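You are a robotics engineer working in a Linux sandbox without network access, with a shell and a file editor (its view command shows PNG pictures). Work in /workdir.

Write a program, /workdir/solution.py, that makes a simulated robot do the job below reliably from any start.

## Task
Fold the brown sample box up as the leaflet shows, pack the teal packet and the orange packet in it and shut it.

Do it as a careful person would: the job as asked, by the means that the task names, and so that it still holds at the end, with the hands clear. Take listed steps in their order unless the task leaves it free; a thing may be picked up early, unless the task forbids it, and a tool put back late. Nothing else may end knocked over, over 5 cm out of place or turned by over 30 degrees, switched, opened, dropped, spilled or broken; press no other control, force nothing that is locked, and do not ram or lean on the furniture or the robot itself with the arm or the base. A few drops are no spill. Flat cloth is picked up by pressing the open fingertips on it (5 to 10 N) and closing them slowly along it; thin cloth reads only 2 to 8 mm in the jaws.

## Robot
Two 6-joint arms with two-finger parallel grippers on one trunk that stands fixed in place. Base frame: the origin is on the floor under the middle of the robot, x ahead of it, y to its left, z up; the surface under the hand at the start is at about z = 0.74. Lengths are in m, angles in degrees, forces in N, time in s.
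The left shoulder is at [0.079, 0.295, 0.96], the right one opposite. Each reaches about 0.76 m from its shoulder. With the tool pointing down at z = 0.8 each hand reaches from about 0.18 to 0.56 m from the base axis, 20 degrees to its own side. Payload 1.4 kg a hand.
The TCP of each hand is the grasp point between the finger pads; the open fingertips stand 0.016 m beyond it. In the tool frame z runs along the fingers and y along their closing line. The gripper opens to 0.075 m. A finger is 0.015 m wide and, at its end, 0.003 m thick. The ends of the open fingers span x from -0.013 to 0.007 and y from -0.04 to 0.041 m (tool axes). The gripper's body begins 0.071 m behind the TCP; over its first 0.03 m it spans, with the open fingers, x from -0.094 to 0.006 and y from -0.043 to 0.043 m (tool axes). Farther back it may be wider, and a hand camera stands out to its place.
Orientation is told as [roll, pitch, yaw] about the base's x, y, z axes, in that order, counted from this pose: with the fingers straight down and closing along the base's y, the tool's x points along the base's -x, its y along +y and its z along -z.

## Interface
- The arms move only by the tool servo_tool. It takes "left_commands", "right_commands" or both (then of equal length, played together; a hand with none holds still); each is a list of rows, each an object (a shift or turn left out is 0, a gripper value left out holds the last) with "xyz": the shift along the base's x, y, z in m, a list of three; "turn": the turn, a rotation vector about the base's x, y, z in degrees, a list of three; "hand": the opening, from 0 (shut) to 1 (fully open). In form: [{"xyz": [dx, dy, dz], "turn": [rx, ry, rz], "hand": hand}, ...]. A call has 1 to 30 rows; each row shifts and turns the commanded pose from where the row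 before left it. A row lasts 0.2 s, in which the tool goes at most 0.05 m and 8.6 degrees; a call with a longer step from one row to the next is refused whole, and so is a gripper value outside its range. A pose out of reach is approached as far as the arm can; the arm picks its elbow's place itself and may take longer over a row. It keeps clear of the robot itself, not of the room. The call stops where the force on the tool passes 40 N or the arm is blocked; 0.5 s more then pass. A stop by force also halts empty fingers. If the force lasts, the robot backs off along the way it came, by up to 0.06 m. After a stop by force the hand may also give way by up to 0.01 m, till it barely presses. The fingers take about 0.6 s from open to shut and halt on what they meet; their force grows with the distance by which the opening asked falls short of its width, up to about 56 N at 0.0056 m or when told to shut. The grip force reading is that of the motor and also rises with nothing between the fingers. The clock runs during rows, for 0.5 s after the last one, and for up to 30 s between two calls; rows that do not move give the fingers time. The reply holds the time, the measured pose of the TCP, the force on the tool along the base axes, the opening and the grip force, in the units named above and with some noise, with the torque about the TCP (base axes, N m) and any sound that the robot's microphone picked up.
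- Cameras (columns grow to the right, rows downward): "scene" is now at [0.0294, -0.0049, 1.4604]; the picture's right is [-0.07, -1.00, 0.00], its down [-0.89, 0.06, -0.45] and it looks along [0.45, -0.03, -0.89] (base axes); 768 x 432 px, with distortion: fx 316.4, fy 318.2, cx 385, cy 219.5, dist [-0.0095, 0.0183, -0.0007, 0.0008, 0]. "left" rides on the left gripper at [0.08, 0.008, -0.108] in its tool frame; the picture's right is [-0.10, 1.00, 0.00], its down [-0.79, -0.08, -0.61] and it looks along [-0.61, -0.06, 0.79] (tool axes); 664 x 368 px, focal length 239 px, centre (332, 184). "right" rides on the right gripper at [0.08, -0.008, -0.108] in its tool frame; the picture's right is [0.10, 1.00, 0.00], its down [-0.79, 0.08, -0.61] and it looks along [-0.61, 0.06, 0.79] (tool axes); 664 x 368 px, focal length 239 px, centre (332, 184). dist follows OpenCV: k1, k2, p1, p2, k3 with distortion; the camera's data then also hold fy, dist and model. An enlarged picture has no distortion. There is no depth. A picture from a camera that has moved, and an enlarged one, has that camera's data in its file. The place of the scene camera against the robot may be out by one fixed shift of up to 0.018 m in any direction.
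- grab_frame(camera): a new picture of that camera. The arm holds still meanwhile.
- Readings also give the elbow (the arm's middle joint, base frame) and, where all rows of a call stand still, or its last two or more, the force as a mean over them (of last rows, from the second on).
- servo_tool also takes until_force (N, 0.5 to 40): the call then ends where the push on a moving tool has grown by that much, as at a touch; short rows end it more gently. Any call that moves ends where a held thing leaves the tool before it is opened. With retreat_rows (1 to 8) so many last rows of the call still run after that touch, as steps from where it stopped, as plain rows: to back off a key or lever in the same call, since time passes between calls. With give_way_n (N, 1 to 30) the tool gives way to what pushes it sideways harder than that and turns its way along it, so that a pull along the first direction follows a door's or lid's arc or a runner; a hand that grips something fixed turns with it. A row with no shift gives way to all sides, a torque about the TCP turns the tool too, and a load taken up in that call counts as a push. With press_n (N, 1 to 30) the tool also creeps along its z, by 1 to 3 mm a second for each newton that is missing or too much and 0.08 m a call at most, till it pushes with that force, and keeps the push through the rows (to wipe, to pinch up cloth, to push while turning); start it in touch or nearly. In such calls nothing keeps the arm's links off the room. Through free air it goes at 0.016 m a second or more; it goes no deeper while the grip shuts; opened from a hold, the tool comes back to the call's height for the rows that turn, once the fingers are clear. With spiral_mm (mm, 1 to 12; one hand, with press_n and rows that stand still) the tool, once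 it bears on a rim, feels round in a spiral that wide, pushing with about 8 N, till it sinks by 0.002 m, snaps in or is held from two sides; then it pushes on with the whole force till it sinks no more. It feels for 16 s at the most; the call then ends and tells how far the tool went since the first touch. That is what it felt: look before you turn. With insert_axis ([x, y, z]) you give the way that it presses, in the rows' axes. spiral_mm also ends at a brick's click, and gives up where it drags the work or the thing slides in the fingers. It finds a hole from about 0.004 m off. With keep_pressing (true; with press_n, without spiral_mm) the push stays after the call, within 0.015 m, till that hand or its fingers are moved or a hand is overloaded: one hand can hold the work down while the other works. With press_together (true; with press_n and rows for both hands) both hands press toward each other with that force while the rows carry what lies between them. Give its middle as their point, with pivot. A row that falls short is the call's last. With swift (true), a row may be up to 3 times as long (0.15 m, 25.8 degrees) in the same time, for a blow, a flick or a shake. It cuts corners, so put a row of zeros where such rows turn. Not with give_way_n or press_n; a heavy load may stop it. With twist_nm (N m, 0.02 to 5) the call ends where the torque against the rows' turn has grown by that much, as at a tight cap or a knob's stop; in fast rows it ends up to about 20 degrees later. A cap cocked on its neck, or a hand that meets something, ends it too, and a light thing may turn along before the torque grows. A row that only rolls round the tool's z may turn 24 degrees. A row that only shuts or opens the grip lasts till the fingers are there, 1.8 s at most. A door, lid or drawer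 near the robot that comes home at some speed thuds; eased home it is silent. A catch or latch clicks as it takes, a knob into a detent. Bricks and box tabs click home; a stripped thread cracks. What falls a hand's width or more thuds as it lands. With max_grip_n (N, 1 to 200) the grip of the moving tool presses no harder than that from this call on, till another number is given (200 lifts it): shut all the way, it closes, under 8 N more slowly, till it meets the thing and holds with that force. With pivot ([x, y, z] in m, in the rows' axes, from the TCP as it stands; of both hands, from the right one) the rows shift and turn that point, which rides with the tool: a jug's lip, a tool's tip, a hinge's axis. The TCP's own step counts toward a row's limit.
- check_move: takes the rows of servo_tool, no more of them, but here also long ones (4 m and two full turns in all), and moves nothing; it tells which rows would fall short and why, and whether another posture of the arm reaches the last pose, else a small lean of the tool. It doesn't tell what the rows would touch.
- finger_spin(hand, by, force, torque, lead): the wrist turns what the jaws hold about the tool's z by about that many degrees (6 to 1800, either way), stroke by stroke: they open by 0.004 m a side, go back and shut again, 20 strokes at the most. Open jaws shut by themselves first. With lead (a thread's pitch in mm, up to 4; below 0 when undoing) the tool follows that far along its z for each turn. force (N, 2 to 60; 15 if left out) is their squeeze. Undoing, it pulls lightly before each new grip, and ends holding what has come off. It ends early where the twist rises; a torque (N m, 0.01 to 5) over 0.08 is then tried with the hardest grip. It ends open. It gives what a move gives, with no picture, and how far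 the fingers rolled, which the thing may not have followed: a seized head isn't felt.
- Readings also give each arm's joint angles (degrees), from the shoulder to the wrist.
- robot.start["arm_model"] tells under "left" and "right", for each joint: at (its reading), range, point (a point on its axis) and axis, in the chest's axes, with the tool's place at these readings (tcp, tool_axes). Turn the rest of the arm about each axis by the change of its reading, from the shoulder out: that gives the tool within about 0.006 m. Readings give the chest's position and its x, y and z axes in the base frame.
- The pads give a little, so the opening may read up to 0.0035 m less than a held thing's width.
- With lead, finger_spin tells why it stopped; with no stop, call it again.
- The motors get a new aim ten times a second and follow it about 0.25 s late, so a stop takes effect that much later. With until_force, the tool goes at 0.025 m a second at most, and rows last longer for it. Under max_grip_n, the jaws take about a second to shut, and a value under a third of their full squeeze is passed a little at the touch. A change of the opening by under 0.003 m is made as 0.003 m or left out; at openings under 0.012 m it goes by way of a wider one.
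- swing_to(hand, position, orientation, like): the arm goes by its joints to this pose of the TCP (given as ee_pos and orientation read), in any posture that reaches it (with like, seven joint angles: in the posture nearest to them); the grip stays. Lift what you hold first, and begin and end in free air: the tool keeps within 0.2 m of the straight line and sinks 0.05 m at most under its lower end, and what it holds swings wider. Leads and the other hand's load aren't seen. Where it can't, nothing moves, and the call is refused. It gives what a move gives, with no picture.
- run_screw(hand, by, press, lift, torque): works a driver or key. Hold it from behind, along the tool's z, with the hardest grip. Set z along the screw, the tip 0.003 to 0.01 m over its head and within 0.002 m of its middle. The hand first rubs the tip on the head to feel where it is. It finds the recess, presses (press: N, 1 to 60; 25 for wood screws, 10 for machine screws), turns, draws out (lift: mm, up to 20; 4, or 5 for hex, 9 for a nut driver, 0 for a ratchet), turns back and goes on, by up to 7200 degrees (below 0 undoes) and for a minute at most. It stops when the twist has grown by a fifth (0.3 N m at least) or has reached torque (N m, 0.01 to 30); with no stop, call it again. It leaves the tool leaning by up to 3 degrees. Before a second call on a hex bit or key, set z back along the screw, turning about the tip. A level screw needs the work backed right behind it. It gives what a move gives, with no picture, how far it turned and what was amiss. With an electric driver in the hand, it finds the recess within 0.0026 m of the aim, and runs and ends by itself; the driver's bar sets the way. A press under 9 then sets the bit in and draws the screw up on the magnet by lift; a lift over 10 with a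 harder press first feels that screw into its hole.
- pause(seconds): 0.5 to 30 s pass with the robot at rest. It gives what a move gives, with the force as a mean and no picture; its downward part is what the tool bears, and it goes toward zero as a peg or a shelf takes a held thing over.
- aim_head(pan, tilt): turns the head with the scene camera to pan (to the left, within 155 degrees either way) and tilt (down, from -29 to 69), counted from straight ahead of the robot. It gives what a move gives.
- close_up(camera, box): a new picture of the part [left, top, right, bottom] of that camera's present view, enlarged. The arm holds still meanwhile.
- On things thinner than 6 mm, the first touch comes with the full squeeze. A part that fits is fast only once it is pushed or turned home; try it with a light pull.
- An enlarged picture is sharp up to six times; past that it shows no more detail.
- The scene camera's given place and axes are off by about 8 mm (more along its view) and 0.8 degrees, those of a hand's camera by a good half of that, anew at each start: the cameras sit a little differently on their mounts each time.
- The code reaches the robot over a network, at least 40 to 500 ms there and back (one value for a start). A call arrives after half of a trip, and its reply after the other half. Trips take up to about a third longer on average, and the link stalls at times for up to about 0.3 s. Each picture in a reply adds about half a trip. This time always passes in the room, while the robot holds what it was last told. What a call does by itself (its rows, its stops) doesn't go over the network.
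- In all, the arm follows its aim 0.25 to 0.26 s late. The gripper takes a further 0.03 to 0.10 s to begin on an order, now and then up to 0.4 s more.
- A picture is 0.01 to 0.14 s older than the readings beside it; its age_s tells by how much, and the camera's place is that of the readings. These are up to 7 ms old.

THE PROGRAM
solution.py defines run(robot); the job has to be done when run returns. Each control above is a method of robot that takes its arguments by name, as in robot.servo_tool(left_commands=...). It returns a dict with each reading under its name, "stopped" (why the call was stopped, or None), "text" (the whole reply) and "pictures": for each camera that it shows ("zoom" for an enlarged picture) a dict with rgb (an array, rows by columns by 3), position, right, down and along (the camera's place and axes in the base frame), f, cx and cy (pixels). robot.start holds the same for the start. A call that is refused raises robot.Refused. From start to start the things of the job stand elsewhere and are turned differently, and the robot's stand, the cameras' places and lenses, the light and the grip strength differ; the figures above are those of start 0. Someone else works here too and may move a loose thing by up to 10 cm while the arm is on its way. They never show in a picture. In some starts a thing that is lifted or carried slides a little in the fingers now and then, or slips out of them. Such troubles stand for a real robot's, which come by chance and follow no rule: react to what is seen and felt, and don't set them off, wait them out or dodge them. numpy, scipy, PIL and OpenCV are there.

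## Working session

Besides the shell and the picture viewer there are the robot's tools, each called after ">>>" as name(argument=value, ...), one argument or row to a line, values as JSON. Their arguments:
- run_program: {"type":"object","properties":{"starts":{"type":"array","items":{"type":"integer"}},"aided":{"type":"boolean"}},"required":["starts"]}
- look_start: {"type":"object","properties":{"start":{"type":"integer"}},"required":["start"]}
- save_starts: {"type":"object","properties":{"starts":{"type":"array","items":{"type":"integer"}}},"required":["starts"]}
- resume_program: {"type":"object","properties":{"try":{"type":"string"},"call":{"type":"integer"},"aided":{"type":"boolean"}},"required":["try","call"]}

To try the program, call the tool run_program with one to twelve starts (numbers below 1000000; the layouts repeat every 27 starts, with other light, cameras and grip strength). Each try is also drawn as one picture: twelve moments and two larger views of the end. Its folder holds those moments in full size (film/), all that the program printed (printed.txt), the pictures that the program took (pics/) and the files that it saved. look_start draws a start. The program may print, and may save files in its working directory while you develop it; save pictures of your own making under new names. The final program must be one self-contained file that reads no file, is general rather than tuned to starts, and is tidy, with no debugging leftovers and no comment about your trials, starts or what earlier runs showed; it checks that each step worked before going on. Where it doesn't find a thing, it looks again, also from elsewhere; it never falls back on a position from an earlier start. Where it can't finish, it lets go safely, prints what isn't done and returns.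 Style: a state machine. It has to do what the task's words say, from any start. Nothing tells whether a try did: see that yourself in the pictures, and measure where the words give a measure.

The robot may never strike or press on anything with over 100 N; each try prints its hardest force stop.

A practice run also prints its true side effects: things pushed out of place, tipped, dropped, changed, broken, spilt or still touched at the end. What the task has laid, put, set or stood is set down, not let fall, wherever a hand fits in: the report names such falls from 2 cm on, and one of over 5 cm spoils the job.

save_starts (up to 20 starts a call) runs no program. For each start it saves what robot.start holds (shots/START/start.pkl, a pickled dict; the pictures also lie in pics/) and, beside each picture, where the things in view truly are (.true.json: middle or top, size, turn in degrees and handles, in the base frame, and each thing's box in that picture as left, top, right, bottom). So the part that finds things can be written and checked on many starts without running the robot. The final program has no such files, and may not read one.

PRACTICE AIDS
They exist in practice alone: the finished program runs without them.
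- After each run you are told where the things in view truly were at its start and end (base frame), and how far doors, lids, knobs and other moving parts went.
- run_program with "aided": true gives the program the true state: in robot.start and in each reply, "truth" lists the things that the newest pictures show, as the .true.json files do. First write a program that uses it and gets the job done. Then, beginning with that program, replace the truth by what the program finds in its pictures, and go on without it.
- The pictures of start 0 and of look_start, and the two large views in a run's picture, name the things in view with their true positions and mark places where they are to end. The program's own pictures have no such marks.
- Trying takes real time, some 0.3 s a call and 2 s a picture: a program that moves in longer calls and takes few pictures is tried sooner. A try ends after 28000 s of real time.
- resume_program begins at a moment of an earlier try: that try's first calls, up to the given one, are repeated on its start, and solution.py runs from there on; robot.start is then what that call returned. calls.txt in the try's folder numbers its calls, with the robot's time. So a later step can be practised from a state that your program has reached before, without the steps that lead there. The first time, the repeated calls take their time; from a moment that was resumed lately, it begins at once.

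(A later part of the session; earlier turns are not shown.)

>>> run_program(
  starts=[108,109,110,111,112,113,114,115,127,131,132,134],
  aided=true,
)

```text
start 108: the program ran to its end; ended at 1551 s after 848 calls; force stops 0; side effects: none; picture: runs/097_start108/film.png
truly, at the start (base frame, m): brown sample box middle [0.386, -0.034, 0.741], turned -114.0 degrees; teal packet middle [0.317, 0.179, 0.749], turned -1.0 degrees; brown sample box inside top [0.388, -0.035, 0.743], turned -114.0 degrees; orange packet middle [0.532, 0.175, 0.749], turned -48.0 degrees; brown sample box right side middle [0.348, -0.122, 0.741], turned to -0.0 degrees (shut 90.0, open 0.0); brown sample box right front ear middle [0.268, -0.086, 0.741], turned to -0.0 degrees (shut 90.0, open 0.0); brown sample box front wall middle [0.308, 0.0, 0.741], turned to -0.0 degrees (shut 90.0, open 0.0); brown sample box right back ear middle [0.426, -0.156, 0.741], turned to 0.0 degrees (shut 90.0, open 0.0); spool of white cord middle [0.45, 0.31, 0.763], turned 180.0 degrees; brown sample box wall top middle [0.283, 0.011, 0.741], turned to -0.0 degrees (shut 90.0, open 0.0); brown sample box left front ear middle [0.345, 0.088, 0.741], turned to -0.0 degrees (shut 90.0, open 0.0); brown sample box inner wall middle [0.258, 0.022, 0.741], turned to 0.0 degrees (shut 90.0, open 0.0); brown sample box back wall middle [0.465, -0.069, 0.741], turned to -0.0 degrees (shut 90.0, open 0.0); brown sample box left side middle [0.425, 0.053, 0.741], turned to -0.0 degrees (shut 90.0, open 0.0); brown sample box right lid wing middle [0.507, -0.18, 0.741], turned to 0.0 degrees (shut 90.0, open 0.0); brown sample box lid middle [0.539, -0.101, 0.741], turned to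 -0.0 degrees (shut 90.0, open 0.0)
truly, at the end (base frame, m): brown sample box middle [0.388, -0.051, 0.741], turned -148.0 degrees; blue shorts middle [0.494, 0.58, 0.773], its own corners (two of the hem, then the upper outer ends) [[0.449, 0.591, 0.741], [0.457, 0.462, 0.741], [0.562, 0.462, 0.746], [0.587, 0.611, 0.742]], the middle of its top edge [0.514, 0.505, 0.741], 18% lying open; spool of white cord middle [0.45, 0.31, 0.763], turned 180.0 degrees; brown sample box right back ear middle [0.381, -0.124, 0.765], turned to 89.5 degrees (shut 90.0, open 0.0)
truly, parts that move: brown sample box right side turns from 90 (shut) to 0 (open) degrees: -0 at the start, -0 to 143.5 on the way, 90.8 at the end; brown sample box right front ear turns from 90 (shut) to 0 (open) degrees: -0 at the start, -14.8 to 151 on the way, 89.6 at the end; brown sample box front wall turns from 90 (shut) to 0 (open) degrees: -0 at the start, -0 to 90.6 on the way, 89.4 at the end; brown sample box right back ear turns from 90 (shut) to 0 (open) degrees: 0 at the start, -15.1 to 151.7 on the way, 89.5 at the end; brown sample box wall top turns from 90 (shut) to 0 (open) degrees: -0 at the start, -0 to 98.3 on the way, 83.2 at the end; brown sample box left front ear turns from 90 (shut) to 0 (open) degrees: -0 at the start, -39.2 to 152.1 on the way, 89.6 at the end; brown sample box inner wall turns from 90 (shut) to 0 (open) degrees: 0 at the start, 0 to 103.4 on the way, 95.9 at the end; brown sample box back wall turns from 90 (shut) to 0 (open) degrees: -0 at the start, -1.6 to 90.5 on the way, 87.5 at the end
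TRUE [89.4, 83.2, 95.9, 87.5, 93.8, 85.9] [[19.0, 8.0, 11.0], [-40.0, 8.0, 11.0]]
END 848 real=1911 survey calibrate first_sidex2 second_side square_sidex2 turn_earx4 raise_front lock_front raise_back raise_wingx2 square_wing lay_flat bend_flap bend_lid packx2 shut press_home finish | ('(379,-57) yaw -149.0 b=90 l=90 fl=90 w+=103 w-=102', 'gape', np.float64(0.0))

start 109: the program ran to its end; ended at 2002 s after 949 calls; force stops 0; side effects: none; picture: runs/097_start109/film.png
truly, at the start (base frame, m): brown sample box middle [0.345, -0.058, 0.741], turned -70.0 degrees; teal packet middle [0.31, 0.196, 0.749], turned 116.0 degrees; brown sample box inside top [0.346, -0.057, 0.743], turned -70.0 degrees; orange packet middle [0.488, 0.175, 0.749], turned -108.0 degrees; spool of white cord middle [0.4, 0.26, 0.763], turned 180.0 degrees; brown sample box front wall middle [0.264, -0.087, 0.741], turned to -0.0 degrees (shut 90.0, open 0.0); brown sample box wall top middle [0.238, -0.096, 0.741], turned to -0.0 degrees (shut 90.0, open 0.0); brown sample box inner wall middle [0.213, -0.105, 0.741], turned to 0.0 degrees (shut 90.0, open 0.0); brown sample box left front ear middle [0.23, 0.002, 0.741], turned to -0.0 degrees (shut 90.0, open 0.0); brown sample box left side middle [0.312, 0.032, 0.741], turned to -0.0 degrees (shut 90.0, open 0.0); brown sample box right front ear middle [0.295, -0.177, 0.741], turned to -0.0 degrees (shut 90.0, open 0.0); brown sample box left back ear middle [0.392, 0.061, 0.741], turned to 0.0 degrees (shut 90.0, open 0.0); brown sample box right side middle [0.377, -0.148, 0.741], turned to -0.0 degrees (shut 90.0, open 0.0); brown sample box back wall middle [0.425, -0.028, 0.741], turned to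 -0.0 degrees (shut 90.0, open 0.0); brown sample box left lid wing middle [0.475, 0.079, 0.741], turned to 0.0 degrees (shut 90.0, open 0.0); brown sample box right back ear middle [0.457, -0.118, 0.741], turned to 0.0 degrees (shut 90.0, open 0.0)
truly, at the end (base frame, m): brown sample box middle [0.41, 0.014, 0.741], turned -162.0 degrees; blue shorts middle [0.444, 0.531, 0.773], its own corners (two of the hem, then the upper outer ends) [[0.398, 0.541, 0.741], [0.407, 0.412, 0.741], [0.512, 0.412, 0.746], [0.537, 0.561, 0.742]], the middle of its top edge [0.464, 0.455, 0.741], 18% lying open; spool of white cord middle [0.4, 0.26, 0.763], turned 180.0 degrees
truly, parts that move: brown sample box front wall turns from 90 (shut) to 0 (open) degrees: -0 at the start, -0 to 90.8 on the way, 89.5 at the end; brown sample box wall top turns from 90 (shut) to 0 (open) degrees: -0 at the start, -0 to 97.5 on the way, 80.6 at the end; brown sample box inner wall turns from 90 (shut) to 0 (open) degrees: 0 at the start, 0 to 109.8 on the way, 98.5 at the end; brown sample box left front ear turns from 90 (shut) to 0 (open) degrees: -0 at the start, -17.4 to 145.3 on the way, 89.6 at the end; brown sample box left side turns from 90 (shut) to 0 (open) degrees: -0 at the start, -0 to 144.2 on the way, 89.1 at the end; brown sample box right front ear turns from 90 (shut) to 0 (open) degrees: -0 at the start, -38.2 to 150.1 on the way, 89.6 at the end; brown sample box left back ear turns from 90 (shut) to 0 (open) degrees: 0 at the start, -17.8 to 147.5 on the way, 89.5 at the end; brown sample box right side turns from 90 (shut) to 0 (open) degrees: -0 at the start, -0 to 150.8 on the way, 90.9 at the end
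TROUBLE [250] turn_ear: the right fingers did not close on the back ear+ ['prepare', 'grasp', 'take', 'take']
TRUE [89.5, 80.6, 98.5, 87.4, 92.1, 87.5] [[36.0, 6.0, 10.0], [-22.0, 14.0, 10.0]]
END 949 real=2426 survey calibrate first_sidex3 second_side square_sidex2 turn_earx2 recover turn_earx3 raise_front lock_front raise_back raise_wingx2 square_wing lay_flat bend_flap bend_lid packx2 shut press_home finish | ('(414,13) yaw -161.7 b=90 l=89 fl=90 w+=103 w-=103', 'gape', np.float64(1.3))

start 110: the program ran to its end; ended at 2248 s after 1140 calls; force stops 0; side effects: none; picture: runs/097_start110/film.png
truly, at the start (base frame, m): brown sample box middle [0.452, -0.204, 0.741], turned -88.0 degrees; teal packet middle [0.411, 0.045, 0.749], turned -56.0 degrees; brown sample box inside top [0.453, -0.204, 0.743], turned -88.0 degrees; orange packet middle [0.56, -0.015, 0.749], turned 22.0 degrees; spool of white cord middle [0.55, 0.16, 0.763], turned 180.0 degrees; brown sample box left front ear middle [0.361, -0.112, 0.741], turned to -0.0 degrees (shut 90.0, open 0.0); brown sample box left side middle [0.448, -0.108, 0.741], turned to -0.0 degrees (shut 90.0, open 0.0); brown sample box right front ear middle [0.368, -0.303, 0.741], turned to -0.0 degrees (shut 90.0, open 0.0); brown sample box left back ear middle [0.533, -0.105, 0.741], turned to 0.0 degrees (shut 90.0, open 0.0); brown sample box wall top middle [0.339, -0.209, 0.741], turned to -0.0 degrees (shut 90.0, open 0.0); brown sample box front wall middle [0.366, -0.207, 0.741], turned to -0.0 degrees (shut 90.0, open 0.0); brown sample box inner wall middle [0.312, -0.21, 0.741], turned to -0.0 degrees (shut 90.0, open 0.0); brown sample box right side middle [0.455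, -0.3, 0.741], turned to -0.0 degrees (shut 90.0, open 0.0); brown sample box left lid wing middle [0.617, -0.113, 0.741], turned to 0.0 degrees (shut 90.0, open 0.0); brown sample box back wall middle [0.537, -0.201, 0.741], turned to -0.0 degrees (shut 90.0, open 0.0); brown sample box right back ear middle [0.541, -0.296, 0.741], turned to 0.0 degrees (shut 90.0, open 0.0)
truly, at the end (base frame, m): brown sample box middle [0.393, -0.083, 0.741], turned -147.0 degrees; blue shorts middle [0.594, 0.43, 0.773], its own corners (two of the hem, then the upper outer ends) [[0.548, 0.441, 0.741], [0.557, 0.312, 0.741], [0.662, 0.312, 0.746], [0.687, 0.46, 0.742]], the middle of its top edge [0.614, 0.355, 0.741], 18% lying open; brown sample box right back ear middle [0.387, -0.156, 0.765], turned to 89.4 degrees (shut 90.0, open 0.0); brown sample box right lid wing middle [0.342, -0.121, 0.773], turned to 102.3 degrees (shut 90.0, open 0.0); brown sample box right side middle [0.333, -0.122, 0.766], turned to 90.5 degrees (shut 90.0, open 0.0); brown sample box back wall middle [0.427, -0.136, 0.766], turned to 87.4 degrees (shut 90.0, open 0.0)
truly, parts that move: brown sample box left front ear turns from 90 (shut) to 0 (open) degrees: -0 at the start, -15 to 157.6 on the way, 89.7 at the end; brown sample box left side turns from 90 (shut) to 0 (open) degrees: -0 at the start, -0 to 143.6 on the way, 89.5 at the end; brown sample box right front ear turns from 90 (shut) to 0 (open) degrees: -0 at the start, -36.6 to 143.2 on the way, 89.6 at the end; brown sample box left back ear turns from 90 (shut) to 0 (open) degrees: 0 at the start, -16.2 to 156.2 on the way, 89.4 at the end; brown sample box wall top turns from 90 (shut) to 0 (open) degrees: -0 at the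 start, -0 to 98.3 on the way, 80.7 at the end; brown sample box front wall turns from 90 (shut) to 0 (open) degrees: -0 at the start, -1.4 to 90.6 on the way, 89.5 at the end; brown sample box inner wall turns from 90 (shut) to 0 (open) degrees: -0 at the start, -0 to 104.6 on the way, 98.4 at the end; brown sample box right side turns from 90 (shut) to 0 (open) degrees: -0 at the start, -0 to 150.5 on the way, 90.5 at the end
TROUBLE [312] turn_ear: the right fingers did not close on the front ear+ ['prepare', 'grasp', 'take', 'take']
TROUBLE [886] pack: a move was cut short (stopped in row 4 (right hand): the held thing left the tool; the commanded pose is now the measured one) ['pick_up', 'new', 'lift', 'withdraw', 'follow', 'new', 'drive', 'play', 'after_stop']
TRUE [89.5, 80.7, 98.4, 87.4, 91.9, 87.6] [[29.0, 17.0, 11.0], [-31.0, 13.0, 11.0]]
END 1140 real=2677 survey calibrate first_sidex2 second_side square_sidex2 turn_earx4 recover turn_earx2 raise_front lock_front raise_back raise_wingx2 square_wing lay_flat bend_flap bend_lid pack recover packx2 draw_near pack shut press_home finish | ('(389,-79) yaw -147.0 b=90 l=89 fl=90 w+=104 w-=100', 'gape', np.float64(0.7))

start 111: the program ran to its end; ended at 1965 s after 946 calls; force stops 0; side effects: none; picture: runs/097_start111/film.png
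truly, at the start (base frame, m): brown sample box middle [0.485, -0.128, 0.741], turned -106.0 degrees; teal packet middle [0.51, 0.064, 0.749], turned 50.0 degrees; brown sample box inside top [0.487, -0.128, 0.743], turned -106.0 degrees; orange packet middle [0.336, 0.138, 0.749], turned 67.0 degrees; brown sample box right front ear middle [0.375, -0.196, 0.741], turned to -0.0 degrees (shut 90.0, open 0.0); brown sample box right side middle [0.459, -0.22, 0.741], turned to -0.0 degrees (shut 90.0, open 0.0); brown sample box front wall middle [0.403, -0.104, 0.741], turned to -0.0 degrees (shut 90.0, open 0.0); brown sample box wall top middle [0.376, -0.097, 0.741], turned to -0.0 degrees (shut 90.0, open 0.0); brown sample box inner wall middle [0.35, -0.089, 0.741], turned to 0.0 degrees (shut 90.0, open 0.0); blue shorts middle [0.544, 0.48, 0.773], its own corners (two of the hem, then the upper outer ends) [[0.498, 0.491, 0.741], [0.507, 0.362, 0.741], [0.612, 0.362, 0.746], [0.637, 0.511, 0.742]], the middle of its top edge [0.564, 0.405, 0.741], 18% lying open; brown sample box right back ear middle [0.541, -0.243, 0.741], turned to 0.0 degrees (shut 90.0, open 0.0); brown sample box left front ear middle [0.427, -0.012, 0.741], turned to -0.0 degrees (shut 90.0, open 0.0); brown sample box back wall middle [0.568, -0.151, 0.741], turned to -0.0 degrees (shut 90.0, open 0.0); brown sample box left side middle [0.511, -0.036, 0.741], turned to -0.0 degrees (shut 90.0, open 0.0); brown sample box right lid wing middle [0.625, -0.255, 0.741], turned to 0.0 degrees (shut 90.0, open 0.0); brown sample box left back ear middle [0.593, -0.059, 0.741], turned to 0.0 degrees (shut 90.0, open 0.0)
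truly, at the end (base frame, m): brown sample box middle [0.391, -0.155, 0.741], turned -163.0 degrees; brown sample box inside top [0.392, -0.156, 0.743], turned -163.0 degrees; blue shorts middle [0.544, 0.48, 0.773], its own corners (two of the hem, then the upper outer ends) [[0.498, 0.491, 0.741], [0.507, 0.362, 0.741], [0.612, 0.362, 0.746], [0.637, 0.511, 0.742]], the middle of its top edge [0.564, 0.405, 0.741], 18% lying open; brown sample box right back ear middle [0.366, -0.224, 0.765], turned to 89.4 degrees (shut 90.0, open 0.0); brown sample box back wall middle [0.41, -0.215, 0.766], turned to 87.4 degrees (shut 90.0, open 0.0); brown sample box right lid wing middle [0.331, -0.178, 0.773], turned to 98.5 degrees (shut 90.0, open 0.0); brown sample box right side middle [0.323, -0.176, 0.766], turned to 90.0 degrees (shut 90.0, open 0.0); brown sample box lid middle [0.394, -0.162, 0.79], turned to 91.9 degrees (shut 90.0, open 0.0); spool of white cord middle [0.5, 0.21, 0.763], turned 180.0 degrees; brown sample box right front ear middle [0.334, -0.111, 0.766], turned to 89.6 degrees (shut 90.0, open 0.0); brown sample box wall top middle [0.374, -0.099, 0.79], turned to 80.1 degrees (shut 90.0, open 0.0); brown sample box left lid wing middle [0.453, -0.14, 0.773], turned to 102.5 degrees (shut 90.0, open 0.0); brown sample box lid flap middle [0.377, -0.107, 0.771], turned to 87.7 degrees (shut 90.0, open 0.0)
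truly, parts that move: brown sample box right front ear turns from 90 (shut) to 0 (open) degrees: -0 at the start, -33 to 147.4 on the way, 89.6 at the end; brown sample box right side turns from 90 (shut) to 0 (open) degrees: -0 at the start, -0 to 149.6 on the way, 90 at the end; brown sample box front wall turns from 90 (shut) to 0 (open) degrees: -0 at the start, -2.4 to 90.7 on the way, 89.5 at the end; brown sample box wall top turns from 90 (shut) to 0 (open) degrees: -0 at the start, -0 to 98.2 on the way, 80.1 at the end; brown sample box inner wall turns from 90 (shut) to 0 (open) degrees: 0 at the start, 0 to 107.3 on the way, 98.9 at the end; brown sample box right back ear turns from 90 (shut) to 0 (open) degrees: 0 at the start, -33.6 to 145.4 on the way, 89.4 at the end; brown sample box left front ear turns from 90 (shut) to 0 (open) degrees: -0 at the start, -14.6 to 156 on the way, 89.6 at the end; brown sample box back wall turns from 90 (shut) to 0 (open) degrees: -0 at the start, -1.5 to 90.6 on the way, 87.4 at the end
TRUE [89.5, 80.1, 98.9, 87.4, 91.9, 87.7] [[23.0, 13.0, 11.0], [-37.0, 10.0, 11.0]]
END 946 real=2395 survey calibrate first_sidex2 second_side square_sidex2 turn_earx5 raise_front lock_front raise_back raise_wingx2 square_wing lay_flat bend_flap bend_lid packx2 shut press_home finish | ('(382,-155) yaw -162.6 b=90 l=88 fl=90 w+=103 w-=103', 'gape', np.float64(2.3))

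start 112: the program ran to its end; ended at 2194 s after 1031 calls; force stops 0; side effects: none; picture: runs/097_start112/film.png
truly, at the start (base frame, m): brown sample box middle [0.395, -0.08, 0.741], turned 65.0 degrees; teal packet middle [0.339, 0.148, 0.749], turned -72.0 degrees; brown sample box inside top [0.393, -0.079, 0.743], turned 65.0 degrees; orange packet middle [0.447, 0.124, 0.749], turned -124.0 degrees; brown sample box right lid wing middle [0.277, 0.068, 0.741], turned to 0.0 degrees (shut 90.0, open 0.0); brown sample box left back ear middle [0.277, -0.13, 0.741], turned to 0.0 degrees (shut 90.0, open 0.0); brown sample box left side middle [0.354, -0.167, 0.741], turned to -0.0 degrees (shut 90.0, open 0.0); brown sample box right back ear middle [0.358, 0.043, 0.741], turned to 0.0 degrees (shut 90.0, open 0.0); brown sample box back wall middle [0.317, -0.044, 0.741], turned to -0.0 degrees (shut 90.0, open 0.0); brown sample box left lid wing middle [0.206, -0.085, 0.741], turned to 0.0 degrees (shut 90.0, open 0.0); spool of white cord middle [0.45, 0.26, 0.763], turned 180.0 degrees; brown sample box left front ear middle [0.433, -0.204, 0.741], turned to -0.0 degrees (shut 90.0, open 0.0); brown sample box lid middle [0.244, -0.01, 0.741], turned to -0.0 degrees (shut 90.0, open 0.0); brown sample box lid flap middle [0.175, 0.023, 0.741], turned to -0.0 degrees (shut 90.0, open 0.0); brown sample box right side middle [0.435, 0.007, 0.741], turned to -0.0 degrees (shut 90.0, open 0.0); brown sample box front wall middle [0.472, -0.116, 0.741], turned to -0.0 degrees (shut 90.0, open 0.0)
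truly, at the end (base frame, m): brown sample box middle [0.387, -0.063, 0.741], turned -149.0 degrees; blue shorts middle [0.494, 0.53, 0.773], its own corners (two of the hem, then the upper outer ends) [[0.448, 0.541, 0.741], [0.457, 0.412, 0.741], [0.562, 0.412, 0.746], [0.587, 0.561, 0.742]], the middle of its top edge [0.514, 0.455, 0.741], 18% lying open; spool of white cord middle [0.45, 0.26, 0.763], turned 180.0 degrees; brown sample box right back ear middle [0.38, -0.136, 0.765], turned to 89.4 degrees (shut 90.0, open 0.0); brown sample box right lid wing middle [0.334, -0.101, 0.772], turned to 97.8 degrees (shut 90.0, open 0.0); brown sample box right side middle [0.326, -0.1, 0.766], turned to 90.3 degrees (shut 90.0, open 0.0)
truly, parts that move: brown sample box right lid wing turns from 90 (shut) to 0 (open) degrees: 0 at the start, 0 to 172 on the way, 97.8 at the end; brown sample box left back ear turns from 90 (shut) to 0 (open) degrees: 0 at the start, -40.8 to 149.5 on the way, 89.4 at the end; brown sample box left side turns from 90 (shut) to 0 (open) degrees: -0 at the start, -0 to 151.4 on the way, 90 at the end; brown sample box right back ear turns from 90 (shut) to 0 (open) degrees: 0 at the start, -13.9 to 154.7 on the way, 89.4 at the end; brown sample box back wall turns from 90 (shut) to 0 (open) degrees: -0 at the start, -1.4 to 90.5 on the way, 87.4 at the end; brown sample box left lid wing turns from 90 (shut) to 0 (open) degrees: 0 at the start, 0 to 171.7 on the way, 102.3 at the end; brown sample box left front ear turns from 90 (shut) to 0 (open) degrees: -0 at the start, -40.3 to 148.2 on the way, 89.6 at the end; brown sample box lid turns from 90 (shut) to 0 (open) degrees: -0 at the start, -0.9 to 92.3 on the way, 92.3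 at the end
TROUBLE [271] turn_ear: the right fingers did not close on the front ear- ['prepare', 'grasp', 'take', 'take']
TROUBLE [311] turn_ear: the carton does not look as it should ['overbend', 'look']
TRUE [89.5, 79.6, 99.4, 87.4, 92.3, 87.3] [[25.0, -2.0, 10.0], [-33.0, -4.0, 10.0]]
END 1031 real=2547 survey calibrate first_sidex2 turn_round square_side turn_round first_side square_side turn_earx2 recover turn_ear recover turn_earx4 raise_front lock_front raise_back raise_wingx2 square_wing lay_flat bend_flap bend_lid packx2 shut press_home finish | ('(387,-73) yaw -150.3 b=90 l=88 fl=90 w+=103 w-=103', 'gape', np.float64(1.2))

start 113: the program ran to its end; ended at 1748 s after 940 calls; force stops 0; side effects: none; picture: runs/097_start113/film.png
truly, at the start (base frame, m): brown sample box middle [0.483, -0.129, 0.741], turned -102.0 degrees; teal packet middle [0.351, 0.112, 0.749], turned 103.0 degrees; brown sample box inside top [0.484, -0.13, 0.743], turned -102.0 degrees; orange packet middle [0.535, 0.099, 0.749], turned 63.0 degrees; brown sample box right front ear middle [0.377, -0.204, 0.741], turned to -0.0 degrees (shut 90.0, open 0.0); brown sample box wall top middle [0.372, -0.105, 0.741], turned to -0.0 degrees (shut 90.0, open 0.0); brown sample box inner wall middle [0.346, -0.099, 0.741], turned to 0.0 degrees (shut 90.0, open 0.0); brown sample box front wall middle [0.399, -0.111, 0.741], turned to -0.0 degrees (shut 90.0, open 0.0); brown sample box right side middle [0.462, -0.223, 0.741], turned to -0.0 degrees (shut 90.0, open 0.0); brown sample box left front ear middle [0.418, -0.017, 0.741], turned to -0.0 degrees (shut 90.0, open 0.0); brown sample box right back ear middle [0.546, -0.241, 0.741], turned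 to 0.0 degrees (shut 90.0, open 0.0); brown sample box left side middle [0.503, -0.036, 0.741], turned to -0.0 degrees (shut 90.0, open 0.0); brown sample box back wall middle [0.567, -0.148, 0.741], turned to -0.0 degrees (shut 90.0, open 0.0); blue shorts middle [0.544, 0.48, 0.773], its own corners (two of the hem, then the upper outer ends) [[0.498, 0.491, 0.741], [0.507, 0.362, 0.741], [0.612, 0.362, 0.746], [0.637, 0.511, 0.742]], the middle of its top edge [0.564, 0.405, 0.741], 18% lying open; brown sample box left back ear middle [0.586, -0.054, 0.741], turned to 0.0 degrees (shut 90.0, open 0.0); brown sample box right lid wing middle [0.63, -0.248, 0.741], turned to 0.0 degrees (shut 90.0, open 0.0)
truly, at the end (base frame, m): brown sample box middle [0.367, -0.062, 0.741], turned -162.0 degrees; blue shorts middle [0.544, 0.48, 0.773], its own corners (two of the hem, then the upper outer ends) [[0.498, 0.491, 0.741], [0.507, 0.362, 0.741], [0.612, 0.362, 0.746], [0.637, 0.511, 0.742]], the middle of its top edge [0.564, 0.405, 0.741], 18% lying open; spool of white cord middle [0.5, 0.21, 0.763], turned 180.0 degrees
truly, parts that move: brown sample box right front ear turns from 90 (shut) to 0 (open) degrees: -0 at the start, -27.8 to 149.5 on the way, 89.6 at the end; brown sample box wall top turns from 90 (shut) to 0 (open) degrees: -0 at the start, -0 to 98.4 on the way, 83.4 at the end; brown sample box inner wall turns from 90 (shut) to 0 (open) degrees: 0 at the start, 0 to 106.3 on the way, 95.7 at the end; brown sample box front wall turns from 90 (shut) to 0 (open) degrees: -0 at the start, -0 to 90.7 on the way, 89.4 at the end; brown sample box right side turns from 90 (shut) to 0 (open) degrees: -0 at the start, -0 to 148.5 on the way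, 91.2 at the end; brown sample box left front ear turns from 90 (shut) to 0 (open) degrees: -0 at the start, -13.5 to 157.9 on the way, 89.6 at the end; brown sample box right back ear turns from 90 (shut) to 0 (open) degrees: 0 at the start, -28.2 to 148.7 on the way, 89.5 at the end; brown sample box left side turns from 90 (shut) to 0 (open) degrees: -0 at the start, -0 to 142.9 on the way, 89.2 at the end
TRUE [89.4, 83.4, 95.7, 87.4, 92.2, 87.4] [[41.0, 17.0, 11.0], [-18.0, 25.0, 11.0]]
END 940 real=2198 survey calibrate first_sidex2 second_side square_sidex2 turn_earx4 raise_front lock_front raise_back raise_wingx2 square_wing lay_flat bend_flap bend_lid packx2 shut press_home finish | ('(374,-53) yaw -160.9 b=90 l=89 fl=90 w+=104 w-=104', 'gape', np.float64(1.2))

start 114: the program ran to its end; ended at 1715 s after 937 calls; force stops 0; side effects: none; picture: runs/097_start114/film.png
truly, at the start (base frame, m): brown sample box middle [0.412, -0.032, 0.741], turned -70.0 degrees; teal packet middle [0.331, 0.267, 0.749], turned -104.0 degrees; brown sample box inside top [0.414, -0.031, 0.743], turned -70.0 degrees; orange packet middle [0.592, 0.178, 0.749], turned -112.0 degrees; spool of white cord middle [0.5, 0.31, 0.763], turned 180.0 degrees; brown sample box left side middle [0.38, 0.058, 0.741], turned to -0.0 degrees (shut 90.0, open 0.0); brown sample box left front ear middle [0.298, 0.029, 0.741], turned to -0.0 degrees (shut 90.0, open 0.0); brown sample box left back ear middle [0.46, 0.086, 0.741], turned to 0.0 degrees (shut 90.0, open 0.0); brown sample box left lid wing middle [0.543, 0.104, 0.741], turned to 0.0 degrees (shut 90.0, open 0.0); brown sample box front wall middle [0.331, -0.061, 0.741], turned to -0.0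 degrees (shut 90.0, open 0.0); brown sample box back wall middle [0.493, -0.003, 0.741], turned to -0.0 degrees (shut 90.0, open 0.0); brown sample box wall top middle [0.305, -0.07, 0.741], turned to -0.0 degrees (shut 90.0, open 0.0); brown sample box right front ear middle [0.362, -0.151, 0.741], turned to -0.0 degrees (shut 90.0, open 0.0); brown sample box inner wall middle [0.28, -0.079, 0.741], turned to -0.0 degrees (shut 90.0, open 0.0); brown sample box lid middle [0.569, 0.024, 0.741], turned to -0.0 degrees (shut 90.0, open 0.0); brown sample box right side middle [0.444, -0.122, 0.741], turned to -0.0 degrees (shut 90.0, open 0.0)
truly, at the end (base frame, m): brown sample box middle [0.369, -0.027, 0.741], turned -145.0 degrees; blue shorts middle [0.544, 0.58, 0.773], its own corners (two of the hem, then the upper outer ends) [[0.499, 0.591, 0.741], [0.507, 0.462, 0.741], [0.612, 0.462, 0.746], [0.637, 0.611, 0.742]], the middle of its top edge [0.564, 0.505, 0.741], 18% lying open; spool of white cord middle [0.5, 0.31, 0.763], turned 180.0 degrees
truly, parts that move: brown sample box left side turns from 90 (shut) to 0 (open) degrees: -0 at the start, -0 to 142.9 on the way, 89.6 at the end; brown sample box left front ear turns from 90 (shut) to 0 (open) degrees: -0 at the start, -13.6 to 155.9 on the way, 89.6 at the end; brown sample box left back ear turns from 90 (shut) to 0 (open) degrees: 0 at the start, -13.8 to 146.7 on the way, 89.4 at the end; brown sample box left lid wing turns from 90 (shut) to 0 (open) degrees: 0 at the start, 0 to 172 on the way, 103 at the end; brown sample box front wall turns from 90 (shut) to 0 (open) degrees: -0 at the start, -0 to 90.6 on the way, 89.5 at the end; brown sample box back wall turns from 90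 (shut) to 0 (open) degrees: -0 at the start, -1.8 to 90.5 on the way, 87.5 at the end; brown sample box wall top turns from 90 (shut) to 0 (open) degrees: -0 at the start, -0 to 96.8 on the way, 79.8 at the end; brown sample box right front ear turns from 90 (shut) to 0 (open) degrees: -0 at the start, -34.4 to 140 on the way, 89.6 at the end
TROUBLE [792] pack: the orange packet is not where it was ['pick_up']
TRUE [89.5, 79.8, 99.2, 87.5, 93.9, 85.8] [[41.0, -2.0, 11.0], [-18.0, -1.0, 11.0]]
END 937 real=2106 survey calibrate first_sidex3 second_side square_sidex2 turn_earx4 raise_front lock_front raise_back raise_wingx2 square_wing lay_flat bend_flap bend_lid packx2 recover pack shut press_home finish | ('(384,-32) yaw -145.5 b=90 l=89 fl=90 w+=100 w-=105', 'gape', np.float64(0.7))

start 115: the program ran to its end; ended at 2062 s after 1023 calls; force stops 0; side effects: none; picture: runs/097_start115/film.png
truly, at the start (base frame, m): brown sample box middle [0.444, -0.117, 0.741], turned -79.0 degrees; teal packet middle [0.347, 0.073, 0.749], turned -172.0 degrees; brown sample box inside top [0.446, -0.117, 0.743], turned -79.0 degrees; orange packet middle [0.627, 0.088, 0.749], turned -152.0 degrees; brown sample box left front ear middle [0.34, -0.041, 0.741], turned to -0.0 degrees (shut 90.0, open 0.0); brown sample box left side middle [0.426, -0.024, 0.741], turned to -0.0 degrees (shut 90.0, open 0.0); brown sample box inner wall middle [0.307, -0.145, 0.741], turned to 0.0 degrees (shut 90.0, open 0.0); brown sample box wall top middle [0.334, -0.14, 0.741], turned to -0.0 degrees (shut 90.0, open 0.0); spool of white cord middle [0.5, 0.21, 0.763], turned 180.0 degrees; brown sample box front wall middle [0.36, -0.134, 0.741], turned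 to -0.0 degrees (shut 90.0, open 0.0); brown sample box right front ear middle [0.378, -0.228, 0.741], turned to -0.0 degrees (shut 90.0, open 0.0); brown sample box left back ear middle [0.509, -0.007, 0.741], turned to 0.0 degrees (shut 90.0, open 0.0); brown sample box right side middle [0.463, -0.211, 0.741], turned to -0.0 degrees (shut 90.0, open 0.0); brown sample box back wall middle [0.529, -0.101, 0.741], turned to -0.0 degrees (shut 90.0, open 0.0); brown sample box left lid wing middle [0.594, -0.001, 0.741], turned to 0.0 degrees (shut 90.0, open 0.0); brown sample box right back ear middle [0.547, -0.194, 0.741], turned to 0.0 degrees (shut 90.0, open 0.0)
truly, at the end (base frame, m): brown sample box middle [0.374, -0.161, 0.741], turned -162.0 degrees; brown sample box right back ear middle [0.35, -0.23, 0.765], turned to 89.5 degrees (shut 90.0, open 0.0); blue shorts middle [0.544, 0.48, 0.773], its own corners (two of the hem, then the upper outer ends) [[0.498, 0.491, 0.741], [0.507, 0.362, 0.741], [0.612, 0.362, 0.746], [0.637, 0.511, 0.742]], the middle of its top edge [0.564, 0.405, 0.741], 18% lying open; brown sample box back wall middle [0.393, -0.221, 0.766], turned to 87.5 degrees (shut 90.0, open 0.0); brown sample box right lid wing middle [0.315, -0.185, 0.771], turned to 100.0 degrees (shut 90.0, open 0.0); brown sample box right side middle [0.306, -0.183, 0.766], turned to 90.9 degrees (shut 90.0, open 0.0); brown sample box lid middle [0.376, -0.168, 0.789], turned to 93.2 degrees (shut 90.0, open 0.0); brown sample box right front ear middle [0.317, -0.118, 0.765], turned to 89.6 degrees (shut 90.0, open 0.0); spool of white cord middle [0.5, 0.21, 0.763], turned 180.0 degrees; brown sample box left lid wing middle [0.436, -0.147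, 0.772], turned to 103.1 degrees (shut 90.0, open 0.0); brown sample box wall top middle [0.356, -0.106, 0.79], turned to 81.0 degrees (shut 90.0, open 0.0)
truly, parts that move: brown sample box left front ear turns from 90 (shut) to 0 (open) degrees: -0 at the start, -14.3 to 156.5 on the way, 89.6 at the end; brown sample box left side turns from 90 (shut) to 0 (open) degrees: -0 at the start, -0 to 143.2 on the way, 89.6 at the end; brown sample box inner wall turns from 90 (shut) to 0 (open) degrees: 0 at the start, 0 to 108.6 on the way, 98.1 at the end; brown sample box wall top turns from 90 (shut) to 0 (open) degrees: -0 at the start, -0 to 97.6 on the way, 81 at the end; brown sample box front wall turns from 90 (shut) to 0 (open) degrees: -0 at the start, -1.8 to 90.6 on the way, 89.5 at the end; brown sample box right front ear turns from 90 (shut) to 0 (open) degrees: -0 at the start, -42.9 to 142.8 on the way, 89.6 at the end; brown sample box left back ear turns from 90 (shut) to 0 (open) degrees: 0 at the start, -14.6 to 155.1 on the way, 89.4 at the end; brown sample box right side turns from 90 (shut) to 0 (open) degrees: -0 at the start, -0 to 152 on the way, 90.9 at the end
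TROUBLE [198] turn_ear: the right fingers did not close on the back ear+ ['prepare', 'grasp', 'take', 'take']
TROUBLE [280] turn_ear: the right fingers did not close on the front ear+ ['prepare', 'grasp', 'take', 'take']
TRUE [89.5, 81.0, 98.1, 87.5, 93.2, 86.4] [[35.0, 4.0, 11.0], [-23.0, 0.0, 11.0]]
END 1023 real=2472 survey calibrate first_sidex2 second_side square_sidex2 turn_ear recover turn_earx3 recover turn_earx2 raise_front lock_front raise_back raise_wingx2 square_wing lay_flat bend_flap bend_lid packx2 draw_near pack draw_near pack draw_near pack shut press_home finish | ('(382,-168) yaw -163.4 b=90 l=90 fl=90 w+=103 w-=103', 'gape', np.float64(0.3))

start 127: the program ran to its end; ended at 2044 s after 1056 calls; force stops 1, the hardest at 43 N; side effects: none; picture: runs/097_start127/film.png
truly, at the start (base frame, m): brown sample box middle [0.267, -0.008, 0.741], turned -96.0 degrees; teal packet middle [0.292, 0.202, 0.749], turned 68.0 degrees; brown sample box inside top [0.268, -0.008, 0.743], turned -96.0 degrees; orange packet middle [0.509, 0.177, 0.749], turned 118.0 degrees; spool of white cord middle [0.4, 0.26, 0.763], turned -180.0 degrees; brown sample box right side middle [0.257, -0.103, 0.741], turned to -0.0 degrees (shut 90.0, open 0.0); brown sample box front wall middle [0.181, 0.001, 0.741], turned to -0.0 degrees (shut 90.0, open 0.0); brown sample box back wall middle [0.352, -0.017, 0.741], turned to -0.0 degrees (shut 90.0, open 0.0); brown sample box left side middle [0.276, 0.087, 0.741], turned to -0.0 degrees (shut 90.0, open 0.0); brown sample box right back ear middle [0.342, -0.112, 0.741], turned to 0.0 degrees (shut 90.0, open 0.0); brown sample box right front ear middle [0.17, -0.094, 0.741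], turned to -0.0 degrees (shut 90.0, open 0.0); brown sample box left back ear middle [0.361, 0.078, 0.741], turned to 0.0 degrees (shut 90.0, open 0.0); brown sample box left front ear middle [0.189, 0.096, 0.741], turned to -0.0 degrees (shut 90.0, open 0.0); brown sample box lid middle [0.432, -0.025, 0.741], turned to -0.0 degrees (shut 90.0, open 0.0); brown sample box right lid wing middle [0.426, -0.109, 0.741], turned to 0.0 degrees (shut 90.0, open 0.0); brown sample box left lid wing middle [0.443, 0.059, 0.741], turned to 0.0 degrees (shut 90.0, open 0.0)
truly, at the end (base frame, m): brown sample box middle [0.378, -0.052, 0.741], turned -147.0 degrees; blue shorts middle [0.444, 0.531, 0.773], its own corners (two of the hem, then the upper outer ends) [[0.398, 0.541, 0.741], [0.407, 0.412, 0.741], [0.511, 0.413, 0.746], [0.537, 0.561, 0.742]], the middle of its top edge [0.464, 0.455, 0.741], 18% lying open; spool of white cord middle [0.4, 0.26, 0.763], turned -180.0 degrees
truly, parts that move: brown sample box right side turns from 90 (shut) to 0 (open) degrees: -0 at the start, -0 to 150.2 on the way, 91.4 at the end; brown sample box front wall turns from 90 (shut) to 0 (open) degrees: -0 at the start, -2.5 to 90.7 on the way, 89.5 at the end; brown sample box back wall turns from 90 (shut) to 0 (open) degrees: -0 at the start, -1.7 to 90.5 on the way, 87.4 at the end; brown sample box left side turns from 90 (shut) to 0 (open) degrees: -0 at the start, -0 to 142.1 on the way, 89.1 at the end; brown sample box right back ear turns from 90 (shut) to 0 (open) degrees: 0 at the start, -36.2 to 152.8 on the way, 89.5 at the end; brown sample box right front ear turns from 90 (shut) to 0 (open) degrees: -0 at the start, -35.7 to 147.6 on the way, 89.6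 at the end; brown sample box left back ear turns from 90 (shut) to 0 (open) degrees: 0 at the start, -12 to 148 on the way, 89.6 at the end; brown sample box left front ear turns from 90 (shut) to 0 (open) degrees: -0 at the start, -11.7 to 155.1 on the way, 89.6 at the end
TROUBLE [211] turn_ear: the right fingers did not close on the back ear+ ['prepare', 'grasp', 'take', 'take']
TROUBLE [393] turn_ear: a move was cut short (stopped in row 1 (right hand): the force on the tool passed its limit at 43 N (the readings are from after the stop); the comman ['prepare', 'grasp', 'take', 'take', 'hold', 'grip', 'play', 'after_stop']
TRUE [89.5, 80.4, 98.6, 87.4, 92.0, 87.6] [[40.0, 16.0, 11.0], [-17.0, 12.0, 11.0]]
END 1056 real=2441 survey calibrate first_sidex3 second_side square_sidex2 turn_ear recover square_side turn_earx4 recover turn_earx2 raise_front lock_front raise_back raise_wingx2 square_wing lay_flat bend_flap bend_lid pack draw_near packx2 shut press_home finish | ('(382,-45) yaw -145.6 b=91 l=89 fl=90 w+=103 w-=103', 'gape', np.float64(0.9))

start 131: the program ran to its end; ended at 1719 s after 940 calls; force stops 0; side effects: none; picture: runs/097_start131/film.png
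truly, at the start (base frame, m): brown sample box middle [0.487, -0.067, 0.741], turned 58.0 degrees; teal packet middle [0.31, 0.184, 0.749], turned 74.0 degrees; brown sample box inside top [0.485, -0.066, 0.743], turned 58.0 degrees; orange packet middle [0.458, 0.167, 0.749], turned -11.0 degrees; brown sample box left back ear middle [0.364, -0.104, 0.741], turned to 0.0 degrees (shut 90.0, open 0.0); brown sample box left lid wing middle [0.298, -0.051, 0.741], turned to 0.0 degrees (shut 90.0, open 0.0); blue shorts middle [0.444, 0.531, 0.773], its own corners (two of the hem, then the upper outer ends) [[0.398, 0.541, 0.741], [0.407, 0.412, 0.741], [0.512, 0.412, 0.746], [0.537, 0.561, 0.742]], the middle of its top edge [0.464, 0.455, 0.741], 18% lying open; brown sample box left side middle [0.437, -0.148, 0.741], turned to -0.0 degrees (shut 90.0, open 0.0); brown sample box lid middle [0.345, 0.02, 0.741], turned to -0.0 degrees (shut 90.0, open 0.0); brown sample box back wall middle [0.414, -0.022, 0.741], turned to -0.0 degrees (shut 90.0, open 0.0); brown sample box lid flap middle [0.28, 0.06, 0.741], turned to 0.0 degrees (shut 90.0, open 0.0); brown sample box right lid wing middle [0.387, 0.094, 0.741], turned to 0.0 degrees (shut 90.0, open 0.0); brown sample box left front ear middle [0.511, -0.194, 0.741], turned to -0.0 degrees (shut 90.0, open 0.0); brown sample box right back ear middle [0.464, 0.059, 0.741], turned to 0.0 degrees (shut 90.0, open 0.0); brown sample box front wall middle [0.56, -0.112, 0.741], turned to -0.0 degrees (shut 90.0, open 0.0); brown sample box right side middle [0.537, 0.015, 0.741], turned to -0.0 degrees (shut 90.0, open 0.0)
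truly, at the end (base frame, m): brown sample box middle [0.382, -0.064, 0.741], turned -145.0 degrees; blue shorts middle [0.444, 0.531, 0.773], its own corners (two of the hem, then the upper outer ends) [[0.398, 0.541, 0.741], [0.407, 0.412, 0.741], [0.512, 0.412, 0.746], [0.537, 0.561, 0.742]], the middle of its top edge [0.464, 0.455, 0.741], 18% lying open; spool of white cord middle [0.4, 0.26, 0.763], turned 180.0 degrees; brown sample box right back ear middle [0.379, -0.137, 0.765], turned to 89.4 degrees (shut 90.0, open 0.0)
truly, parts that move: brown sample box left back ear turns from 90 (shut) to 0 (open) degrees: 0 at the start, -36 to 152.2 on the way, 89.4 at the end; brown sample box left lid wing turns from 90 (shut) to 0 (open) degrees: 0 at the start, 0 to 172 on the way, 100.9 at the end; brown sample box left side turns from 90 (shut) to 0 (open) degrees: -0 at the start, -0 to 150.2 on the way, 90.1 at the end; brown sample box lid turns from 90 (shut) to 0 (open) degrees: -0 at the start, -0.7 to 92.3 on the way, 92.2 at the end; brown sample box back wall turns from 90 (shut) to 0 (open) degrees: -0 at the start, -1.4 to 90.5 on the way, 87.4 at the end; brown sample box lid flap turns from 90 (shut) to 0 (open) degrees: 0 at the start, 0 to 115.1 on the way, 87.4 at the end; brown sample box right lid wing turns from 90 (shut) to 0 (open) degrees: 0 at the start, 0 to 172 on the way, 102.8 at the end; brown sample box left front ear turns from 90 (shut) to 0 (open) degrees: -0 at the start, -35.5 to 145.1 on the way, 89.6 at the end
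TRUE [89.5, 80.3, 98.7, 87.4, 92.2, 87.4] [[41.0, 8.0, 10.0], [-21.0, 12.0, 10.0]]
END 940 real=2235 survey calibrate first_sidex3 turn_round square_side turn_round first_side square_side turn_earx4 raise_front lock_front raise_back raise_wingx2 square_wing lay_flat bend_flap bend_lid packx2 shut press_home finish | ('(387,-54) yaw -143.7 b=90 l=89 fl=90 w+=103 w-=103', 'gape', np.float64(1.0))

start 132: the program ran to its end; ended at 1837 s after 983 calls; force stops 0; side effects: none; picture: runs/097_start132/film.png
truly, at the start (base frame, m): brown sample box middle [0.365, 0.042, 0.741], turned -79.0 degrees; teal packet middle [0.256, 0.217, 0.749], turned -74.0 degrees; brown sample box inside top [0.366, 0.042, 0.743], turned -79.0 degrees; orange packet middle [0.462, 0.268, 0.749], turned 176.0 degrees; spool of white cord middle [0.4, 0.36, 0.763], turned 180.0 degrees; brown sample box left side middle [0.347, 0.136, 0.741], turned to -0.0 degrees (shut 90.0, open 0.0); brown sample box left front ear middle [0.261, 0.119, 0.741], turned to -0.0 degrees (shut 90.0, open 0.0); brown sample box left back ear middle [0.43, 0.152, 0.741], turned to 0.0 degrees (shut 90.0, open 0.0); brown sample box front wall middle [0.28, 0.026, 0.741], turned to -0.0 degrees (shut 90.0, open 0.0); brown sample box left lid wing middle [0.515, 0.157, 0.741], turned to 0.0 degrees (shut 90.0, open 0.0); brown sample box wall top middle [0.253, 0.021, 0.741], turned to -0.0 degrees (shut 90.0, open 0.0); brown sample box back wall middle [0.449, 0.058, 0.741], turned to -0.0 degrees (shut 90.0, open 0.0); brown sample box inner wall middle [0.227, 0.016, 0.741], turned to 0.0 degrees (shut 90.0, open 0.0); brown sample box lid middle [0.528, 0.073, 0.741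], turned to -0.0 degrees (shut 90.0, open 0.0); brown sample box right front ear middle [0.297, -0.068, 0.741], turned to -0.0 degrees (shut 90.0, open 0.0); brown sample box right side middle [0.383, -0.052, 0.741], turned to -0.0 degrees (shut 90.0, open 0.0)
truly, at the end (base frame, m): brown sample box middle [0.376, -0.011, 0.741], turned -152.0 degrees; spool of white cord middle [0.4, 0.36, 0.763], turned 180.0 degrees; blue shorts middle [0.444, 0.631, 0.773], its own corners (two of the hem, then the upper outer ends) [[0.399, 0.641, 0.741], [0.407, 0.512, 0.741], [0.512, 0.512, 0.746], [0.537, 0.661, 0.742]], the middle of its top edge [0.464, 0.555, 0.741], 18% lying open
truly, parts that move: brown sample box left side turns from 90 (shut) to 0 (open) degrees: -0 at the start, -0 to 140.6 on the way, 89.8 at the end; brown sample box left front ear turns from 90 (shut) to 0 (open) degrees: -0 at the start, -8.6 to 156.1 on the way, 89.6 at the end; brown sample box left back ear turns from 90 (shut) to 0 (open) degrees: 0 at the start, -8.9 to 149.3 on the way, 89.4 at the end; brown sample box front wall turns from 90 (shut) to 0 (open) degrees: -0 at the start, -1.8 to 90.9 on the way, 89.5 at the end; brown sample box left lid wing turns from 90 (shut) to 0 (open) degrees: 0 at the start, 0 to 172 on the way, 102.5 at the end; brown sample box wall top turns from 90 (shut) to 0 (open) degrees: -0 at the start, -0 to 98.1 on the way, 81.3 at the end; brown sample box back wall turns from 90 (shut) to 0 (open) degrees: -0 at the start, -1.3 to 90.5 on the way, 87.4 at the end; brown sample box inner wall turns from 90 (shut) to 0 (open) degrees: 0 at the start, 0 to 108.6 on the way, 97.7 at the end
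TROUBLE [319] turn_ear: the right fingers did not close on the front ear+ ['prepare', 'grasp', 'take', 'take']
TROUBLE [471] lock_front: no free way for the right arm ['press_tabs', 'begin', 'travel', 'route']
TRUE [89.5, 81.3, 97.7, 87.4, 92.1, 87.5] [[34.0, 5.0, 11.0], [-22.0, 11.0, 11.0]]
END 983 real=2238 survey calibrate first_sidex3 second_side square_sidex2 turn_earx4 recover turn_ear raise_front lock_front recover press_front raise_back raise_wingx2 square_wing lay_flat bend_flap bend_lid pack draw_near packx2 shut press_home finish | ('(379,-6) yaw -151.3 b=90 l=89 fl=90 w+=103 w-=106', 'gape', np.float64(1.1))

start 134: the program ran to its end; ended at 2062 s after 1074 calls; force stops 0; side effects: none; picture: runs/097_start134/film.png
truly, at the start (base frame, m): brown sample box middle [0.472, -0.08, 0.741], turned 84.0 degrees; teal packet middle [0.3, 0.198, 0.749], turned 8.0 degrees; brown sample box inside top [0.471, -0.08, 0.743], turned 84.0 degrees; orange packet middle [0.539, 0.164, 0.749], turned -137.0 degrees; brown sample box left lid wing middle [0.295, -0.146, 0.741], turned to 0.0 degrees (shut 90.0, open 0.0); brown sample box lid middle [0.307, -0.062, 0.741], turned to -0.0 degrees (shut 90.0, open 0.0); spool of white cord middle [0.45, 0.31, 0.763], turned 180.0 degrees; brown sample box left back ear middle [0.377, -0.166, 0.741], turned to 0.0 degrees (shut 90.0, open 0.0); brown sample box back wall middle [0.387, -0.071, 0.741], turned to -0.0 degrees (shut 90.0, open 0.0); brown sample box lid flap middle [0.232, -0.054, 0.741], turned to 0.0 degrees (shut 90.0, open 0.0); brown sample box right lid wing middle [0.313, 0.022, 0.741], turned to 0.0 degrees (shut 90.0, open 0.0); brown sample box left side middle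 [0.462, -0.175, 0.741], turned to -0.0 degrees (shut 90.0, open 0.0); brown sample box right back ear middle [0.398, 0.024, 0.741], turned to 0.0 degrees (shut 90.0, open 0.0); brown sample box right side middle [0.483, 0.015, 0.741], turned to -0.0 degrees (shut 90.0, open 0.0); brown sample box left front ear middle [0.549, -0.185, 0.741], turned to -0.0 degrees (shut 90.0, open 0.0); brown sample box front wall middle [0.557, -0.089, 0.741], turned to -0.0 degrees (shut 90.0, open 0.0)
truly, at the end (base frame, m): brown sample box middle [0.395, -0.001, 0.741], turned -30.0 degrees; blue shorts middle [0.494, 0.58, 0.773], its own corners (two of the hem, then the upper outer ends) [[0.449, 0.591, 0.741], [0.457, 0.462, 0.741], [0.562, 0.462, 0.746], [0.587, 0.611, 0.742]], the middle of its top edge [0.514, 0.505, 0.741], 18% lying open; spool of white cord middle [0.45, 0.31, 0.763], turned 180.0 degrees
truly, parts that move: brown sample box left lid wing turns from 90 (shut) to 0 (open) degrees: 0 at the start, 0 to 172 on the way, 98.9 at the end; brown sample box lid turns from 90 (shut) to 0 (open) degrees: -0 at the start, -1.5 to 92.3 on the way, 92.3 at the end; brown sample box left back ear turns from 90 (shut) to 0 (open) degrees: 0 at the start, -38.5 to 147.9 on the way, 89.4 at the end; brown sample box back wall turns from 90 (shut) to 0 (open) degrees: -0 at the start, -2.5 to 90.5 on the way, 87.4 at the end; brown sample box lid flap turns from 90 (shut) to 0 (open) degrees: 0 at the start, 0 to 107.7 on the way, 87.3 at the end; brown sample box right lid wing turns from 90 (shut) to 0 (open) degrees: 0 at the start, 0 to 172 on the way, 102.8 at the end; brown sample box left side turns from 90 (shut) to 0 (open) degrees: -0 at the start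, -0 to 150.8 on the way, 89.9 at the end; brown sample box right back ear turns from 90 (shut) to 0 (open) degrees: 0 at the start, -13.1 to 148.9 on the way, 89.4 at the end
TROUBLE [249] turn_ear: the right fingers did not close on the front ear- ['prepare', 'grasp', 'take', 'take']
TROUBLE [746] square_wing: a move led out of reach ['new', 'insist', 'new', 'drive', 'play', 'after_shortfall']
TRUE [89.4, 82.6, 96.5, 87.4, 92.3, 87.3] [[37.0, -3.0, 11.0], [-24.0, 5.0, 11.0]]
END 1074 real=2573 survey calibrate first_sidex2 turn_round square_side turn_round first_side square_side turn_earx2 recover turn_earx4 raise_front lock_front raise_back raise_wingx2 square_wing recover square_wing lay_flat bend_flap bend_lid packx2 shut press_home finish | ('(394,7) yaw -28.8 b=90 l=89 fl=90 w+=105 w-=104', 'gape', np.float64(1.1))
```

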